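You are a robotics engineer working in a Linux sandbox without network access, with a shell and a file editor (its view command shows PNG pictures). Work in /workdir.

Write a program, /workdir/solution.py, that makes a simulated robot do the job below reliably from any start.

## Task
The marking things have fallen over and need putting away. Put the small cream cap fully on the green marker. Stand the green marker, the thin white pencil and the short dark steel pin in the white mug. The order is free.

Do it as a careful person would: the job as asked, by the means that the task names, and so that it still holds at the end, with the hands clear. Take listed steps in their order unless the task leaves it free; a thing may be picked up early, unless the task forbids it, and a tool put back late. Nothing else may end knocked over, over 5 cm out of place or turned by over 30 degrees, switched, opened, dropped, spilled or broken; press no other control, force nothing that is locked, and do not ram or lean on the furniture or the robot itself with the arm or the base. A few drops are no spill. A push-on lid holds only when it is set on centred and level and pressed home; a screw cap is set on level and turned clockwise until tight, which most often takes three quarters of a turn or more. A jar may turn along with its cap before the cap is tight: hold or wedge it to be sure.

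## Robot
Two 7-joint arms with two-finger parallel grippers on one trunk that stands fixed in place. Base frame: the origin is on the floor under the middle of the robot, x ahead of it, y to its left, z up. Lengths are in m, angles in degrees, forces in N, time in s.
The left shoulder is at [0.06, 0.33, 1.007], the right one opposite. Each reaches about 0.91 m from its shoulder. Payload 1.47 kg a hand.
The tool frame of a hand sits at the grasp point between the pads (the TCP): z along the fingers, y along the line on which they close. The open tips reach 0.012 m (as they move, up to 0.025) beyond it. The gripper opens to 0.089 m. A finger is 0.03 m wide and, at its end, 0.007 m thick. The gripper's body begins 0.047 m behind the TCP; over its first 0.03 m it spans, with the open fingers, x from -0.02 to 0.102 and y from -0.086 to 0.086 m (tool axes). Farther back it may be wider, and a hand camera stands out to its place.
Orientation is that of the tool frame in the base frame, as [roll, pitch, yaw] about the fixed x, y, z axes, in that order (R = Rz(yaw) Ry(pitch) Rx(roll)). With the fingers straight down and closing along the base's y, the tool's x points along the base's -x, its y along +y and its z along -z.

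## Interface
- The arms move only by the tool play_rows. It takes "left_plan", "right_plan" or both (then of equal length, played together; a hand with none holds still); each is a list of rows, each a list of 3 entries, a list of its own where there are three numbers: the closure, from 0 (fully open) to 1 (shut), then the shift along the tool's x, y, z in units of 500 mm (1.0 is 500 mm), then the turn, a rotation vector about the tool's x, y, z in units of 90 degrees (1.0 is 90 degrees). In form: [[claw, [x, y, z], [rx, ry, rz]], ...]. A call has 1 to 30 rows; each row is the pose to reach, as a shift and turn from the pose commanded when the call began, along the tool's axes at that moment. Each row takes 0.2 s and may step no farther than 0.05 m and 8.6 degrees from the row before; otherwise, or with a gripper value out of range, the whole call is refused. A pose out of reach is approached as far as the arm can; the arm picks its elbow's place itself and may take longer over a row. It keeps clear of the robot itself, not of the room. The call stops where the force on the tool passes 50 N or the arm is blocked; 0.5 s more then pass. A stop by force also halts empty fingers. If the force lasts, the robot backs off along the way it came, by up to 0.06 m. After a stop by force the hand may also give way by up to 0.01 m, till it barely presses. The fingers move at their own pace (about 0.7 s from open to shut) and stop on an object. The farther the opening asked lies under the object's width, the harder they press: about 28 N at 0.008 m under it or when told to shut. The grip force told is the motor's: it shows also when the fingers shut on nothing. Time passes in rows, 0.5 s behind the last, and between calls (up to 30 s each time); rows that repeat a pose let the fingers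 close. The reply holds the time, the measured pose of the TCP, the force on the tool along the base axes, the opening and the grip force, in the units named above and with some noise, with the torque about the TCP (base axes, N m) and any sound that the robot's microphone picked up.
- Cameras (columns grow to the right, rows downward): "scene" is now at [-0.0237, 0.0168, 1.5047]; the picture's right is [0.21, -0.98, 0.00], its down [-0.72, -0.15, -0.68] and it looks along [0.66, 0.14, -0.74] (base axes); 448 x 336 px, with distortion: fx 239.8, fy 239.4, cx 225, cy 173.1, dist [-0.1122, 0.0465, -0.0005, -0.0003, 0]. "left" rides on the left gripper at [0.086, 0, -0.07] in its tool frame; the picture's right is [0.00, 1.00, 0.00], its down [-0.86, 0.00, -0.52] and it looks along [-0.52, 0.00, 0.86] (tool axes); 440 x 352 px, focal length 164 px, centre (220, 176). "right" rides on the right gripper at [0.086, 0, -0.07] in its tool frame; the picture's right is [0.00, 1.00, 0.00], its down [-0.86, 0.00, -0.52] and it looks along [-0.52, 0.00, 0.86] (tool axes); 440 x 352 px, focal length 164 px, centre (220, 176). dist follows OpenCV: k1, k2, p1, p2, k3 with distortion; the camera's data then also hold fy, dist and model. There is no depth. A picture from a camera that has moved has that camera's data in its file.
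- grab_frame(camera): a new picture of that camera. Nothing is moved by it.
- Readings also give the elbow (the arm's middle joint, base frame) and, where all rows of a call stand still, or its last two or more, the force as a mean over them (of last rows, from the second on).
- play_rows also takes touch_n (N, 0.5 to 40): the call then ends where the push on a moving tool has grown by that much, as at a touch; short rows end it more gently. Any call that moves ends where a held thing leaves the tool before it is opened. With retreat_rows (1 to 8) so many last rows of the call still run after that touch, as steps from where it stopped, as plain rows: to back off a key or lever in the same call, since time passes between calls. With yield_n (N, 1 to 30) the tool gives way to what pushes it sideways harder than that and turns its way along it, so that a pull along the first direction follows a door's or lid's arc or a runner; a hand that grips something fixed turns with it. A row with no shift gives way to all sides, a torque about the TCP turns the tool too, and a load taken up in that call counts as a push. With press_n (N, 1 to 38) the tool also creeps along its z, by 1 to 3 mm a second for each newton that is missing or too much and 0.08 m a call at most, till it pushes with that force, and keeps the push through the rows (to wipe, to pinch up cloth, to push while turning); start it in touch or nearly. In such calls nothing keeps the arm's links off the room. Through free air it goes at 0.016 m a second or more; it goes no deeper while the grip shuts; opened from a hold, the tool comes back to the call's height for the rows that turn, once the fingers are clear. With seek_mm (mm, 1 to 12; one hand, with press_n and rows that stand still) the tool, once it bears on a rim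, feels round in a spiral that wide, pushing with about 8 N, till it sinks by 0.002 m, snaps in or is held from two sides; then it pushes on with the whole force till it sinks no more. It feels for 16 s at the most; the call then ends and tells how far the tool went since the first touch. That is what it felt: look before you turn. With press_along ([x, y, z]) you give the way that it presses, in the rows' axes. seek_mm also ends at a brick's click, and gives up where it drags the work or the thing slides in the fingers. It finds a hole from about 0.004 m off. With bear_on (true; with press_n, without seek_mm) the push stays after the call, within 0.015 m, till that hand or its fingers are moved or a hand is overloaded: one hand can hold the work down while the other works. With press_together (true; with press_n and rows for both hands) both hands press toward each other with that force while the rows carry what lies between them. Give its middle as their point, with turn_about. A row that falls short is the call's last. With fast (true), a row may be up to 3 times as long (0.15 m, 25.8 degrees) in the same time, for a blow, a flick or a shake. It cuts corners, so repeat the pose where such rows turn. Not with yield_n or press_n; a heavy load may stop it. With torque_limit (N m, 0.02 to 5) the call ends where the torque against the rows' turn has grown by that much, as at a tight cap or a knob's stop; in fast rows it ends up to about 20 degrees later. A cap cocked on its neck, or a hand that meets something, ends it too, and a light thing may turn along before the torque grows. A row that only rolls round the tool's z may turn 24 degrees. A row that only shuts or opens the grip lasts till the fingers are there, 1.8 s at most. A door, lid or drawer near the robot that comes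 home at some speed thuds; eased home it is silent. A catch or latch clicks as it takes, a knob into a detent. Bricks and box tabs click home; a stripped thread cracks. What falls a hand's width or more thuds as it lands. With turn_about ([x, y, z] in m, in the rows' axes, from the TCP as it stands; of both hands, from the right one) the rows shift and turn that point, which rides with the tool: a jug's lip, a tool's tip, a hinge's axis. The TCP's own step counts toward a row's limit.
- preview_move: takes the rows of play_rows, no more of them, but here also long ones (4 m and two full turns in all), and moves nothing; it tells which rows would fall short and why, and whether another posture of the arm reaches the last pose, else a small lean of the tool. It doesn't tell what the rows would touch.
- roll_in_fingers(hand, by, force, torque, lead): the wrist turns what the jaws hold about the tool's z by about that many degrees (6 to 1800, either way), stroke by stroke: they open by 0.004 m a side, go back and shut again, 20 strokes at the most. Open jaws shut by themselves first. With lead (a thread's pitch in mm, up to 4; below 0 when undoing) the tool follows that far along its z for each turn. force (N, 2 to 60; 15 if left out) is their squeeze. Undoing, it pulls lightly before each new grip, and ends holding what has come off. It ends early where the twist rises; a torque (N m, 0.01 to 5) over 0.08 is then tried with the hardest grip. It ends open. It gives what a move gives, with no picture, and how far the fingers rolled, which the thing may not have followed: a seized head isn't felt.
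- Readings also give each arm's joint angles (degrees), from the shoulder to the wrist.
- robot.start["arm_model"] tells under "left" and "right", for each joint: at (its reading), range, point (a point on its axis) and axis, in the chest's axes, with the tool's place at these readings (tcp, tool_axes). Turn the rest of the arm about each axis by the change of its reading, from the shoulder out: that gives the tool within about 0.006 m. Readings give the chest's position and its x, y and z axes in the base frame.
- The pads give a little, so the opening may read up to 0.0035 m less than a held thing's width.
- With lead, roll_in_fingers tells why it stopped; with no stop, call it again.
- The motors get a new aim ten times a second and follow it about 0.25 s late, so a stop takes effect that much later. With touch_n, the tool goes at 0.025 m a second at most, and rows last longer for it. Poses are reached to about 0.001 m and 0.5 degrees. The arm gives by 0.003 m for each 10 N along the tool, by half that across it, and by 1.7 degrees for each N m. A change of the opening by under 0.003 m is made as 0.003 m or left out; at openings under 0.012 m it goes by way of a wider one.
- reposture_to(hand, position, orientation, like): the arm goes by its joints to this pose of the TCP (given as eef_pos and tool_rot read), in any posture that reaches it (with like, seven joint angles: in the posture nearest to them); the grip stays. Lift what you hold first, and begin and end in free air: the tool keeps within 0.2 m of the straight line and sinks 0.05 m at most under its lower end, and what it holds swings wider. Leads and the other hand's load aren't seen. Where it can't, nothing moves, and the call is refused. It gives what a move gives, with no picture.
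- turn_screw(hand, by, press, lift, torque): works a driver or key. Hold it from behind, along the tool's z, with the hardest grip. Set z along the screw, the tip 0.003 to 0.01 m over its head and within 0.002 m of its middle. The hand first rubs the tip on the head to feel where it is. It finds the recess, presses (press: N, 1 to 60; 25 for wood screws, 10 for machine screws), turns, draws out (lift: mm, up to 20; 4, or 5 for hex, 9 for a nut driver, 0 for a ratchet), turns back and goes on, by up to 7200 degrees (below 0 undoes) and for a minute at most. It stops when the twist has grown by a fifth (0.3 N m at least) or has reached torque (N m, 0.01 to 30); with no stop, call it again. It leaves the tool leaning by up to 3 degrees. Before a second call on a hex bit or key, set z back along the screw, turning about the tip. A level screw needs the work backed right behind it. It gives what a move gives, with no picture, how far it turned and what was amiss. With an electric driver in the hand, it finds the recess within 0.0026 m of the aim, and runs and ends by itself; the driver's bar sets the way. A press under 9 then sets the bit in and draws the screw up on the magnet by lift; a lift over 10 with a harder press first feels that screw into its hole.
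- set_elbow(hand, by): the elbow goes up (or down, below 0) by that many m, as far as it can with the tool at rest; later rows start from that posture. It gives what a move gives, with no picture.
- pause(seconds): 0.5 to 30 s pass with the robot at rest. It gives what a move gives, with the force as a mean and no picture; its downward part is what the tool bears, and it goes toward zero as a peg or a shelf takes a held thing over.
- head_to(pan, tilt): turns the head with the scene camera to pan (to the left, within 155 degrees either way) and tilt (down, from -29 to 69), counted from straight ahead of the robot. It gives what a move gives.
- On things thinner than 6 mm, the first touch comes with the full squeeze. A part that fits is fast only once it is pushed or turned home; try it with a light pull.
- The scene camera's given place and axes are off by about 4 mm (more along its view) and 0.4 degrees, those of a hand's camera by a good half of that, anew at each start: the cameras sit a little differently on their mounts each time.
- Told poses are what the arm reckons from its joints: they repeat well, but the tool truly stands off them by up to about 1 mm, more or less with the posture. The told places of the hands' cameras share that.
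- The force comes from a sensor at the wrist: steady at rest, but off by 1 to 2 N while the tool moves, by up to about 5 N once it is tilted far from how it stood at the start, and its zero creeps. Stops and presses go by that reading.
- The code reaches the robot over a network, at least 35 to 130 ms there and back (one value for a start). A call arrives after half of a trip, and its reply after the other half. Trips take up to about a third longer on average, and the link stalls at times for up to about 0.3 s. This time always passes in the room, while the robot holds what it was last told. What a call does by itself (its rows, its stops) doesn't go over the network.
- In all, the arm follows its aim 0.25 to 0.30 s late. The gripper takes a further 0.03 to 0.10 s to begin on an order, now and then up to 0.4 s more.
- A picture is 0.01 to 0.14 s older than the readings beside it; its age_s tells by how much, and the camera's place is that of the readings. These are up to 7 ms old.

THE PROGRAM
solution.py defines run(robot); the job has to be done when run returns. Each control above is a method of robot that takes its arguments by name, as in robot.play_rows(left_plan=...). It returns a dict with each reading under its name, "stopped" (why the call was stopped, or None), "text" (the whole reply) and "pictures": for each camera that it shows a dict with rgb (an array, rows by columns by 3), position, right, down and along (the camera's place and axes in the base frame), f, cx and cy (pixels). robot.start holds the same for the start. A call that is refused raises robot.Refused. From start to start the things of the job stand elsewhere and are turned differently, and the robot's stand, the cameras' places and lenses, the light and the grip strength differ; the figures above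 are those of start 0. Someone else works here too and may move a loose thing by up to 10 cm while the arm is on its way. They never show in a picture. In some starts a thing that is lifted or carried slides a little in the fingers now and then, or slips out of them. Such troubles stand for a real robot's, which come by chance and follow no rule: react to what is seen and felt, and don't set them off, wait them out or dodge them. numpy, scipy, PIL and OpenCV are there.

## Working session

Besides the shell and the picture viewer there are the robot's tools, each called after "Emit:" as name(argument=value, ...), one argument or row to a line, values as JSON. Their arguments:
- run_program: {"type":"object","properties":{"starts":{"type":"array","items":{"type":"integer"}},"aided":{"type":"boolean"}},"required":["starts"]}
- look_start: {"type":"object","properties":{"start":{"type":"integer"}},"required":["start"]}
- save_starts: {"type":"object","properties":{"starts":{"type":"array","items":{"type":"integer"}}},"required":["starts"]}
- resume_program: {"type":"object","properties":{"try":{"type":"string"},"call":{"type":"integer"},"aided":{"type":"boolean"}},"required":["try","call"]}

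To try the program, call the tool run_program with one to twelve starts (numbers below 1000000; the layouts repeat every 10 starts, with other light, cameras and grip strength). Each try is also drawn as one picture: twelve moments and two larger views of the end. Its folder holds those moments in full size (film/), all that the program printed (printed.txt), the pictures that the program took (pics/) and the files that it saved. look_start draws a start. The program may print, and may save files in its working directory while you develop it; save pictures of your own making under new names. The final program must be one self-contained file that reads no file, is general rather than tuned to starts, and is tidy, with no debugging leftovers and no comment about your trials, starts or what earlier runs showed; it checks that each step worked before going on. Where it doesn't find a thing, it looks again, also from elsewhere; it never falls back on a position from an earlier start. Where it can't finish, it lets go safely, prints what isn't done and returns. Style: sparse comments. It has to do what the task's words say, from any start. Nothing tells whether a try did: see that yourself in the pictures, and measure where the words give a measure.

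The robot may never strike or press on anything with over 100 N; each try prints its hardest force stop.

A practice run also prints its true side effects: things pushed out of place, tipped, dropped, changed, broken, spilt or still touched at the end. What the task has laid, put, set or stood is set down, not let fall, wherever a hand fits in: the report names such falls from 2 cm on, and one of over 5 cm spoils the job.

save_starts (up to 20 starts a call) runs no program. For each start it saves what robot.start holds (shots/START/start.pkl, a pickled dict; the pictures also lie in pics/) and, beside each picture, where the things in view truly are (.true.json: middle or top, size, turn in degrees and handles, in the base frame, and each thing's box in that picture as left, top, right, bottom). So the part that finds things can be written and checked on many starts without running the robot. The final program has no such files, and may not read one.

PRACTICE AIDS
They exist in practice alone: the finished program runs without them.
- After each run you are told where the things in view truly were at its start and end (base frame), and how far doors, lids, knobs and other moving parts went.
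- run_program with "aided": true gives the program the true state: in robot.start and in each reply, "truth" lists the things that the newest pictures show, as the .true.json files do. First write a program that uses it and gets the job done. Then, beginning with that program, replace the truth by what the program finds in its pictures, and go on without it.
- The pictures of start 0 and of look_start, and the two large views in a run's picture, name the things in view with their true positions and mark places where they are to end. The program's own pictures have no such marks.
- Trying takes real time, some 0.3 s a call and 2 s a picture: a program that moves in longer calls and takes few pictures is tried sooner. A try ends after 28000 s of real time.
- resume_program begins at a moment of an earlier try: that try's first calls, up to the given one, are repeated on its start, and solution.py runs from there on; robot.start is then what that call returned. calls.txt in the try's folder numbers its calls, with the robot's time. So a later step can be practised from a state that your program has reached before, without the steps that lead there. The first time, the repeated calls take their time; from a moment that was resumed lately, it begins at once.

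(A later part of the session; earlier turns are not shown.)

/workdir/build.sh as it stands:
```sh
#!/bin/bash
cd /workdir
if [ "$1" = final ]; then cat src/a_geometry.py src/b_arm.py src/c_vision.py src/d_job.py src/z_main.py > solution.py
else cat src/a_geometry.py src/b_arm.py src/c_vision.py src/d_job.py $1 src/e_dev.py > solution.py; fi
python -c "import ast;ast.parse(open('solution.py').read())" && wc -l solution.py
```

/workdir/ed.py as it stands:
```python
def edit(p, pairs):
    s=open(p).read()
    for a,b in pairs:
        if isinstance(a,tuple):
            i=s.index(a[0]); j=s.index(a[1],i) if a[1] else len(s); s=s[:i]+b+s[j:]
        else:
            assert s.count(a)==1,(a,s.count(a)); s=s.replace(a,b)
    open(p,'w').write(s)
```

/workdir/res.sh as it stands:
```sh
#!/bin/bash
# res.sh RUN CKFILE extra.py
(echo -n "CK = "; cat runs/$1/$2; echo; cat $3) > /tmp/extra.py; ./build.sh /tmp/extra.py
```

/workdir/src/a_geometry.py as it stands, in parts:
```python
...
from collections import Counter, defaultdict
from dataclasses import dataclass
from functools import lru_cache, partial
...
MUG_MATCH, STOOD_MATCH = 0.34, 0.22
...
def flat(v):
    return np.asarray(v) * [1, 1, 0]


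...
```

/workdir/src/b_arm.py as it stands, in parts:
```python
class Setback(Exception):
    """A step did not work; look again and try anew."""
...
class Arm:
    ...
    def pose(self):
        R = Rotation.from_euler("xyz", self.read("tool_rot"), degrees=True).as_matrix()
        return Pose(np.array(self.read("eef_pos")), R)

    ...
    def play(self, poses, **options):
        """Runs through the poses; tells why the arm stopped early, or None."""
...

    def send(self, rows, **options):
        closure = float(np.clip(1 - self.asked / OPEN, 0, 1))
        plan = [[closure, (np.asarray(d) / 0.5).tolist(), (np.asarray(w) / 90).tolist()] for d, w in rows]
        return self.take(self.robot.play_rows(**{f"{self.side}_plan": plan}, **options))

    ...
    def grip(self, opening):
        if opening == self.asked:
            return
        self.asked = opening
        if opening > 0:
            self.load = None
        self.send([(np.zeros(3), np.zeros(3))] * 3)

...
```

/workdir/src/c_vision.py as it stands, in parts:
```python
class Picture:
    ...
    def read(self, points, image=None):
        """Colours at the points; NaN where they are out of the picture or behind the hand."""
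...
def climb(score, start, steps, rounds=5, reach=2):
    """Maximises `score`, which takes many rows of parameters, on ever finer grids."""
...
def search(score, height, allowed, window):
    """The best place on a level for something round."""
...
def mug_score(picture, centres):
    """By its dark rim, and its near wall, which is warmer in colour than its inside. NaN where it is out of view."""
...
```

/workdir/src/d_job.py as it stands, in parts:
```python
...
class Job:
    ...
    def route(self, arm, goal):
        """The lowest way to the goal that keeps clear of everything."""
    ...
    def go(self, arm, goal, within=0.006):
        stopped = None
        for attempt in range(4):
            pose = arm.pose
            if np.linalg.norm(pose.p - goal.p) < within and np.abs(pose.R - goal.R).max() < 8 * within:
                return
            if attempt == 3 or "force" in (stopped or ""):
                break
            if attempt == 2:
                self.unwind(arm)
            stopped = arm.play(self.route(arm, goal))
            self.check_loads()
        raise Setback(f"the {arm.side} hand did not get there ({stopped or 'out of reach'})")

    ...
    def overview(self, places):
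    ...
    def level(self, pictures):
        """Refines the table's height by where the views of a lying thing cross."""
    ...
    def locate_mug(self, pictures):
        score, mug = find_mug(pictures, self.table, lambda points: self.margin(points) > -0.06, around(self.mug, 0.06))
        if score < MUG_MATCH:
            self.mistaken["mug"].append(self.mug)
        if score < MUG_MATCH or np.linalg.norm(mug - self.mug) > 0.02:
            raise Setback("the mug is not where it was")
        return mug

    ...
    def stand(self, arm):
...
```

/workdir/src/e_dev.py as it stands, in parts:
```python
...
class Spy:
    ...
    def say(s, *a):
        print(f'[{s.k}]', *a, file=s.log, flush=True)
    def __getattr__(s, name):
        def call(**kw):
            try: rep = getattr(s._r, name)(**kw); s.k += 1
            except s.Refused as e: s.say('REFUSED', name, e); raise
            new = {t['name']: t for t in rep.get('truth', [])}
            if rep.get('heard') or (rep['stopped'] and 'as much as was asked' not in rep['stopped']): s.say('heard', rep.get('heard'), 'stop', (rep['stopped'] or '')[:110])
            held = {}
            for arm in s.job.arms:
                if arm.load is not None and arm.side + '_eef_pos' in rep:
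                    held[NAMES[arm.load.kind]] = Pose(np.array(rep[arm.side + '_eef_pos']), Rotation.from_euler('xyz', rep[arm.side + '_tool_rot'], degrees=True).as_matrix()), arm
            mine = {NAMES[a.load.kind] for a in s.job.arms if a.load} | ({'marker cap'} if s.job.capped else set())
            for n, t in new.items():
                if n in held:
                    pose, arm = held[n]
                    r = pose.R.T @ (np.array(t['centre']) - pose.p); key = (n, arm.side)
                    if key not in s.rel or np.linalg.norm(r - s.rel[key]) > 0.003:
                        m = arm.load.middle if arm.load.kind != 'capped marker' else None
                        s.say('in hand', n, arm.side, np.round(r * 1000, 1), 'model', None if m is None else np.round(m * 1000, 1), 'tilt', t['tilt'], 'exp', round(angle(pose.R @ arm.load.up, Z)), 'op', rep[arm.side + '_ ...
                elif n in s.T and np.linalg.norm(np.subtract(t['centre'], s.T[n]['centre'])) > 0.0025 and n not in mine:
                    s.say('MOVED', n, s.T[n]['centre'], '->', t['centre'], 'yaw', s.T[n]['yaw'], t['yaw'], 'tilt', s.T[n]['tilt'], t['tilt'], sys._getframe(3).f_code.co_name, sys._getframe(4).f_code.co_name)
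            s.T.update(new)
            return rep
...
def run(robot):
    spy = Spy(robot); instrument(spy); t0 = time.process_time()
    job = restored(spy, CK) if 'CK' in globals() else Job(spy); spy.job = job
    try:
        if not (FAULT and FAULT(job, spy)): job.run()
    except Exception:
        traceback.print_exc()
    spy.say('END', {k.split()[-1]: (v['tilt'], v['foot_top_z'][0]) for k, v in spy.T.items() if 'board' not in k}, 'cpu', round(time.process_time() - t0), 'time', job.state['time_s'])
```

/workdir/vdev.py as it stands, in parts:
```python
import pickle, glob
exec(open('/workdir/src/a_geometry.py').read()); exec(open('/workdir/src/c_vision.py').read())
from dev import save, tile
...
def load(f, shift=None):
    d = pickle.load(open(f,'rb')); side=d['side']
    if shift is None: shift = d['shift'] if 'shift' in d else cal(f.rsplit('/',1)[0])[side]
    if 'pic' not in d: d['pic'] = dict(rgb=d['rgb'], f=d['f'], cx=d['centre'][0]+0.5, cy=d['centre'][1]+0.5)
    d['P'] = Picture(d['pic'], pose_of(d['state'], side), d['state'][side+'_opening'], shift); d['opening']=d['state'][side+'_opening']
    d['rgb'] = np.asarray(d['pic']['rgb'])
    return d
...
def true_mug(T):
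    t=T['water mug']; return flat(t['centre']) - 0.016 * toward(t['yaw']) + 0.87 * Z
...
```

```bash
cd /workdir && cat > t12.py <<'E'
import pickle,glob,numpy as np
from scipy.spatial.transform import Rotation
rows=[]
for f in sorted(glob.glob('runs/0[23]*/p*.pkl')):
    d=pickle.load(open(f,'rb')); st=d['state']
    for s in ('left','right'):
        R=Rotation.from_euler('xyz',st[s+'_tool_rot'],degrees=True).as_matrix()
        rows.append((st[s+'_elbow'][2],f[5:],s,st[s+'_elbow'],st[s+'_eef_pos'],np.round(R[:,2],2).tolist(),np.round(st[s+'_joint angles']).astype(int).tolist()))
pickle.dump(rows,open('/tmp/rows.pkl','wb'))
seen=set()
for r in sorted(rows):
    key=(r[1].split('/')[0],r[2])
    if key in seen: continue
    seen.add(key); print(*r[1:])
    if len(seen)>30: break
E
python t12.py
```

```text
024_start37/p039_stand.pkl left [0.3119, 0.4861, 0.9769] [0.6467, -0.0041, 1.1009] [0.57, -0.82, -0.07] [138, -98, -79, 106, -120, 19, 25]
031_start56/p055_stand.pkl left [0.2731, 0.535, 1.038] [0.5795, 0.0224, 1.0373] [0.46, -0.89, -0.01] [-54, 84, 92, 136, -2, -19, -90]
024_start40/p047_stand.pkl left [0.2971, 0.5078, 1.0389] [0.6711, 0.0312, 1.0483] [0.45, -0.89, -0.05] [-47, 83, 87, 114, -30, -4, -49]
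024_start38/p045_stand.pkl right [0.1841, -0.5981, 1.043] [0.6445, -0.2176, 1.0496] [0.67, 0.74, -0.05] [-75, 82, 84, 126, -70, -7, -13]
030_start48/p038_stand.pkl right [0.1939, -0.593, 1.046] [0.6512, -0.2077, 1.0442] [0.66, 0.75, -0.09] [-73, 81, 84, 124, -73, -5, -8]
026_start38/p004_stand.pkl right [0.194, -0.593, 1.0461] [0.6537, -0.2107, 1.05] [0.67, 0.74, -0.06] [-73, 81, 84, 124, -71, -7, -10]
031_start60/p031_cap_marker.pkl right [0.1949, -0.5921, 1.0521] [0.5347, -0.1949, 1.0724] [0.87, 0.5, 0.0] [107, -84, -75, 160, 16, -58, -65]
031_start58/p054_stand.pkl right [0.1901, -0.593, 1.0561] [0.6525, -0.2129, 1.0376] [0.67, 0.74, -0.08] [-74, 79, 83, 127, -59, -8, -21]
025_start38/p003_snap.pkl right [0.2759, -0.529, 1.057] [0.7132, -0.1408, 1.0042] [0.67, 0.74, -0.05] [-52, 77, 72, 110, -63, -19, -15]
029_start38/p007_stand.pkl right [0.199, -0.5859, 1.067] [0.6522, -0.2018, 1.0454] [0.67, 0.74, -0.09] [-72, 77, 82, 123, -76, -9, -3]
024_start32/p037_stand.pkl left [0.1951, 0.588, 1.0678] [0.6238, 0.1596, 1.0476] [0.53, -0.85, -0.03] [-73, 79, 98, 132, 29, -2, -112]
030_start42/p028_stand.pkl left [0.2202, 0.573, 1.068] [0.6697, 0.1736, 1.041] [0.63, -0.77, -0.06] [-67, 79, 98, 125, 37, -9, -110]
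030_start50/p034_stand.pkl left [0.328, 0.4098, 1.1101] [0.6608, -0.0839, 1.1055] [0.46, -0.89, -0.04] [-27, 67, 78, 101, -46, -15, -29]
024_start39/p021_stand.pkl left [0.321, 0.4202, 1.1191] [0.5994, -0.1118, 1.0267] [0.29, -0.93, -0.22] [-30, 66, 84, 113, 5, -6, -74]
028_start38/p026_confirm.pkl right [0.172, -0.0829, 1.129] [0.5574, 0.1048, 0.8952] [0.01, 0.01, -1.0] [-104, -62, 111, 66, 56, 84, 18]
031_start61/p032_stand.pkl right [0.264, -0.508, 1.1309] [0.7063, -0.1011, 1.0332] [0.48, 0.84, -0.26] [-52, 64, 84, 110, 10, 6, -78]
031_start62/p042_look_in_mug.pkl left [0.0449, 0.0719, 1.1541] [0.6111, 0.0242, 1.0801] [0.66, -0.24, -0.71] [-75, -62, 76, 109, 84, 55, -37]
030_start49/p029_stand.pkl left [0.3082, 0.398, 1.157] [0.601, -0.1173, 1.0331] [0.29, -0.92, -0.26] [-27, 58, 84, 108, 39, -3, -99]
031_start59/p048_overview.pkl right [-0.1041, -0.145, 1.1731] [0.4396, -0.0492, 1.06] [0.57, 0.1, -0.82] [-38, -61, 61, 132, 55, 54, -10]
030_start43/p044_look_in_mug.pkl left [0.059, 0.0849, 1.1759] [0.6194, -0.0304, 1.0799] [0.64, -0.29, -0.71] [-77, -56, 84, 101, 78, 48, -33]
031_start59/p032_stand.pkl left [0.2981, 0.3862, 1.1769] [0.5995, -0.1179, 1.034] [0.29, -0.92, -0.26] [-26, 53, 82, 105, 60, 0, -116]
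031_start63/p048_stand.pkl left [0.244, 0.483, 1.184] [0.7001, 0.1101, 1.0486] [0.48, -0.87, -0.1] [-52, 51, 79, 106, 71, 21, -124]
030_start43/p016_line_up.pkl right [0.2871, -0.2629, 1.1879] [0.6088, -0.049, 1.0821] [-0.27, 0.39, -0.88] [17, 42, -3, 40, 29, 105, -10]
024_start39/p037_confirm.pkl right [0.2801, -0.245, 1.188] [0.5815, 0.0545, 0.8958] [0.0, 0.01, -1.0] [14, 44, 35, 73, -25, 71, 50]
030_start47/p038_confirm.pkl left [0.1811, 0.1309, 1.1931] [0.5578, -0.0613, 0.896] [0.0, 0.0, -1.0] [68, 44, -44, 78, 31, 71, -39]
031_start63/p019_inspect.pkl right [0.2561, -0.2111, 1.1969] [0.6602, -0.0805, 0.9801] [-0.0, -0.0, -1.0] [37, 41, -25, 60, 16, 83, -75]
030_start49/p040_confirm.pkl right [0.2711, -0.2452, 1.1988] [0.572, 0.051, 0.8962] [0.0, 0.0, -1.0] [15, 41, 32, 76, -22, 69, 50]
024_start31/p016_line_up.pkl right [0.2739, -0.2528, 1.2] [0.6072, -0.0454, 1.0841] [-0.23, 0.37, -0.9] [22, 40, -12, 44, 33, 103, -11]
024_start34/p067_overview.pkl right [-0.098, -0.1679, 1.201] [0.3806, -0.1202, 1.0591] [0.26, 0.05, -0.96] [-36, -56, 48, 131, 41, 78, -11]
024_start33/p010_inspect.pkl right [0.2641, -0.2391, 1.203] [0.6596, -0.0798, 0.9805] [-0.0, 0.0, -1.0] [25, 39, -4, 60, 3, 81, -69]
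030_start41/p010_inspect.pkl right [0.264, -0.243, 1.206] [0.6593, -0.0804, 0.9815] [0.01, -0.0, -1.0] [23, 38, -1, 61, 1, 80, -68]
```

View /workdir/start0/pics/000_scene.png

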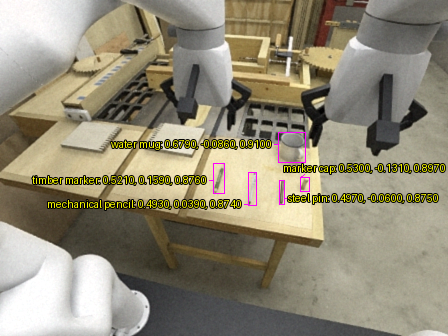

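```bash
cd /workdir && ls runs/031_start56/ck*stand* runs/024_start37/ck*; cat > /tmp/g1.py <<'E'
def FAULT(job, spy):
    arm = [a for a in job.arms if a.load][0]
    take = arm.take
    def t(reply):
        r = take(reply)
        print(sys._getframe(2).f_code.co_name, sys._getframe(3).f_code.co_name, reply['time_s'], arm.read('eef_pos'), 'elbow', arm.read('elbow'), np.round(arm.read('joint angles')).astype(int).tolist(), reply['text'].split('time_s')[0][:150].strip())
        return r
    arm.take = t
    print(arm.read('elbow'), arm.read('joint angles'))
    go = job.go
    def g(a, goal, within=0.006):
        go(a, goal, within)
        if a is arm and a.read('elbow')[2] < job.table + 0.3:
            print('raise'); a.take(spy.set_elbow(hand=a.side, by=job.table + 0.38 - a.read('elbow')[2]))
    job.go = g
    job.stand(arm)
    return True
E
./res.sh 031_start56 ck216_stand.txt /tmp/g1.py
```

```text
runs/024_start37/ck000_survey.txt
runs/024_start37/ck018_cap_marker.txt
runs/024_start37/ck018_pick.txt
runs/024_start37/ck026_survey.txt
runs/024_start37/ck042_cap_marker.txt
runs/024_start37/ck042_pick.txt
runs/024_start37/ck054_pick.txt
runs/024_start37/ck094_put_down.txt
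runs/024_start37/ck099_pick.txt
runs/024_start37/ck112_stand.txt
runs/024_start37/ck128_pick.txt
runs/024_start37/ck141_put_down.txt
runs/024_start37/ck159_stand.txt
runs/024_start37/ck187_pick.txt
runs/024_start37/ck201_stand.txt
runs/031_start56/ck157_stand.txt
runs/031_start56/ck187_stand.txt
runs/031_start56/ck216_stand.txt
1470 solution.py
```

Emit:
resume_program(
  try="031_start56",
  call=216,
  aided=true,
)

```text
start 56: the program ran to its end; ended at 399 s after 17 calls; force stops 0; side effects: none; picture: runs/032_start56/film.png
truly, at the start (base frame, m): timber marker middle [0.521, 0.159, 0.876], turned -90.0 degrees; water mug middle [0.659, -0.048, 0.91], turned 91.0 degrees; mechanical pencil middle [0.493, 0.039, 0.874], turned -90.0 degrees; steel pin middle [0.497, -0.06, 0.875], turned -90.0 degrees; marker cap middle [0.53, -0.131, 0.897], turned -90.0 degrees
truly, at the end (base frame, m): timber marker middle [0.633, -0.078, 0.945], turned -159.0 degrees; water mug middle [0.659, -0.047, 0.91], turned 91.0 degrees; mechanical pencil middle [0.676, -0.032, 0.947], turned -38.0 degrees; steel pin middle [0.67, -0.083, 0.921], turned 43.0 degrees; marker cap middle [0.625, -0.081, 1.01], turned -123.0 degrees; pale end board middle [0.683, 0.385, 0.879], turned -128.0 degrees
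[0.2201, 0.329, 1.258] [-12.3, 24.5, 42.6, 98.7, -17.9, 63.9, 35.8]
play go 375.4 [0.538, -0.0629, 1.1034] elbow [0.3051, 0.4699, 1.1021] [-40, 72, 98, 133, 9, -31, -86] 
raise
stand g 377.6 [0.5378, -0.0627, 1.1046] elbow [0.2361, 0.357, 1.2451] [-22, 30, 52, 125, -48, -49, 1] 
play go 381.6 [0.6226, -0.063, 1.1036] elbow [0.292, 0.373, 1.189] [-21, 46, 52, 102, -66, -37, 12] 
play settle 382.6 [0.6224, -0.0627, 1.1048] elbow [0.292, 0.373, 1.189] [-21, 46, 52, 102, -66, -37, 11] 
play lower 387.5 [0.6202, -0.0634, 1.0026] elbow [0.3221, 0.361, 1.145] [-15, 55, 44, 106, -59, -46, -4] 
slide lower 390.8 [0.6224, -0.0631, 0.9927] elbow [0.3259, 0.3602, 1.1381] [-14, 56, 44, 105, -59, -46, -5] 
slide let_go 391.9 [0.6192, -0.0644, 0.9931] elbow [0.3248, 0.3589, 1.1402] [-14, 56, 44, 106, -58, -46, -6] 
grip let_go 393.5 [0.6193, -0.0644, 0.9932] elbow [0.3248, 0.3589, 1.1402] [-14, 56, 44, 106, -58, -46, -6] 
slide let_go 395.1 [0.6056, -0.0378, 0.9939] elbow [0.3152, 0.375, 1.1541] [-18, 53, 43, 111, -59, -49, -6] 
slide let_go 396.5 [0.576, 0.0204, 0.994] elbow [0.2919, 0.4041, 1.1789] [-26, 47, 42, 122, -64, -55, -4] 
grip let_go 398.2 [0.5762, 0.0204, 0.995] elbow [0.291, 0.404, 1.1789] [-26, 47, 42, 122, -64, -55, -4] 
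slide let_go 399.2 [0.5759, 0.0196, 1.0349] elbow [0.2719, 0.4021, 1.2031] [-28, 41, 44, 122, -64, -53, 2]
```

```bash
cd /workdir && python - <<'E'
from ed import edit
edit('src/b_arm.py',[
("    def send(self, rows, **options):",
'''    def travel(self, poses):
        """Plays a free move in parts and keeps the elbow up, which sinks while the hand is near level."""
        while poses:
            count = next((k for k, pose in enumerate(poses) if k >= 8 and pose.R[2, 2] > -0.5), len(poses))
            stopped = self.play(poses[:count])
            if stopped or np.linalg.norm(self.pose.p - poses[count - 1].p) > 0.02:
                return stopped
            sunk, poses = self.shoulder[2] + 0.16 - self.read("elbow")[2], poses[count:]
            if sunk > 0 and self.pose.R[2, 2] > -0.6:
                with suppress(self.robot.Refused):
                    self.take(self.robot.set_elbow(hand=self.side, by=sunk + 0.08))

    def send(self, rows, **options):'''),
])
edit('src/a_geometry.py',[("from dataclasses import","from contextlib import suppress\nfrom dataclasses import")])
edit('src/d_job.py',[("stopped = arm.play(self.route(arm, goal))","stopped = arm.travel(self.route(arm, goal))")])
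edit('src/e_dev.py',[("            new = {t['name']","            if name == 'set_elbow': s.say('elbow', kw['hand'], round(kw['by'], 3), rep[kw['hand'] + '_elbow'], np.round(rep[kw['hand'] + '_joint angles']).astype(int).tolist())\n            s.low = min(getattr(s, 'low', 9), *[rep.get(x + '_elbow', [0, 0, 9])[2] for x in ('left', 'right')])\n            new = {t['name']"),
("'cpu', round(","'low', spy.low, 'cpu', round(")])
E
grep -h "find_mug locate_mug n=1" runs/031*/log.txt | awk '{print $5}' | sort | head -12 | xargs; grep -h "find_mug survey" runs/031*/log.txt | awk '{print $4, $5, $6, $7, $8}' | sort | head -12;  python - <<'E'
from vdev import *
import warnings; warnings.simplefilter('ignore')
fs=sorted(glob.glob('runs/031_start56/*overview.pkl'))[-10:-4]
ds=[load(f) for f in fs]; ims=[]
for d in ds:
    m=true_mug(d['truth']); P=d['P']
    print(climb(lambda rows: np.nan_to_num(mug_score(P, rows)), flat(m)+d['table']*Z,[0.002,0.002,0]), mug_score(P,m[None]))
    ims.append(d['rgb'])
cv2.imwrite('v/a.png',np.vstack([np.hstack(ims[:3]),np.hstack(ims[3:])])[...,::-1])
E
```

```text
0.34 0.47 0.50 0.51 0.51 0.51 0.52 0.53 0.54 0.55 0.55 0.55
n=4 0.59 [0.6 1.4] table
n=6 0.21 [85.5 80.2] table
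n=6 0.52 [ 3.3 -2.9]
n=6 0.54 [3.1 1.2] table
n=6 0.58 [0.2 0. ]
n=6 0.59 [3.2 0.3] table
n=6 0.62 [-0.4 -1.8] table
n=6 0.63 [0.1 0.2] table
n=6 0.64 [0.6 1. ]
n=6 0.69 [-1.3 -0.9] table
n=6 0.73 [-1. -0.5] table
n=6 0.74 [-3.4 0.3] table
(array([ 0.65690424, -0.05987256,  0.8702    ]), np.float32(0.42510515)) [0.15256773]
(array([ 0.65890424, -0.06249756,  0.8702    ]), np.float32(0.47378045)) [0.45577642]
(array([ 0.65877924, -0.06224756,  0.8702    ]), np.float32(0.47395954)) [0.458227]
(array([ 0.66015424, -0.06387256,  0.8702    ]), np.float32(0.32084984)) [0.19169436]
(array([ 0.65927924, -0.06274756,  0.8702    ]), np.float32(0.55200034)) [0.54762894]
(array([ 0.65977924, -0.06212256,  0.8702    ]), np.float32(0.36793447)) [0.2860458]
```

View /workdir/v/a.png

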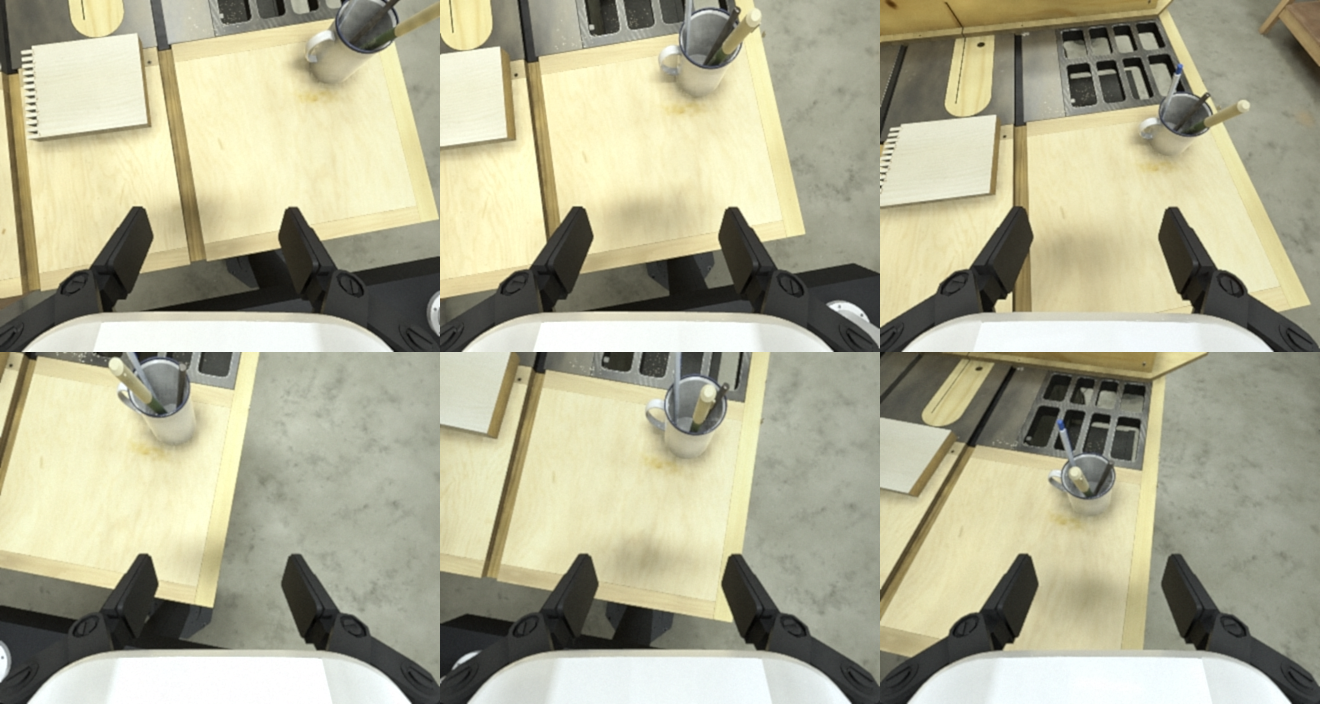

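```bash
cd /workdir && python - <<'E'
from ed import edit
edit('src/d_job.py',[
("""        if score < MUG_MATCH:
            self.mistaken["mug"].append(self.mug)
        if score < MUG_MATCH or np.linalg.norm(mug - self.mug) > 0.02:
            raise Setback("the mug is not where it was")
""","""        off = np.linalg.norm(mug - self.mug)
        seen = score > MUG_MATCH - 0.08 * (off < 0.006)
        if not seen:
            self.mistaken["mug"].append(self.mug)
        if not seen or off > 0.02:
            raise Setback("the mug is not where it was")
"""),
])
E
cat > /tmp/f2.py <<'E'
def FAULT(job, spy):
    import os, re
    n = int(re.search(r'start(\d+)', os.getcwd()).group(1)); rng = np.random.default_rng(n)
    kinds = ['cap', 'marker', 'capped marker', 'pencil', 'pin']
    plan = {k: int(rng.integers(1, {'cap': 5, 'marker': 6, 'capped marker': 9, 'pencil': 7, 'pin': 7}[k])) for k in rng.choice(kinds, 2, replace=False)}
    spy.say('FAULT plan', plan)
    for arm in job.arms:
        def hook(arm=arm, play=arm.play):
            def g(poses, **o):
                r = play(poses, **o)
                if arm.load is not None and arm.load.kind in plan and not o:
                    k = arm.load.kind; plan[k] -= 1
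                    if plan[k] <= 0:
                        del plan[k]; load = arm.load
                        spy.say('FAULT drop', k, np.round(arm.pose.p, 3))
                        arm.grip(arm.read('opening') + 0.025); arm.grip(0); arm.load = load
                        return 'the held thing left the tool'
                return r
            arm.play = g
        hook()
E
./build.sh /tmp/f2.py; cat > fl.sh <<'E'
#!/bin/bash
for r in runs/$1_start*; do echo "== $r"; grep -E "FAULT|MOVED|SETBACK|END|REFUSED|force|blocked|interim True|mouth|press_cap False" $r/log.txt | grep -v -E "MOVED steel pin.*tilt (1[0-9]|16[0-9]) (1[0-9]|2[0-2]|16[0-9]|15[89]) " | sed 's/mechanical //; s/timber //; s/; the commanded.*//; s/np.str_//g' | cut -c1-185 | head -${2:-24};  grep -A12 Traceback $r/printed.txt | tail -6; grep "Not done" $r/printed.txt; done
E
chmod +x fl.sh
```

```text
1489 solution.py
```

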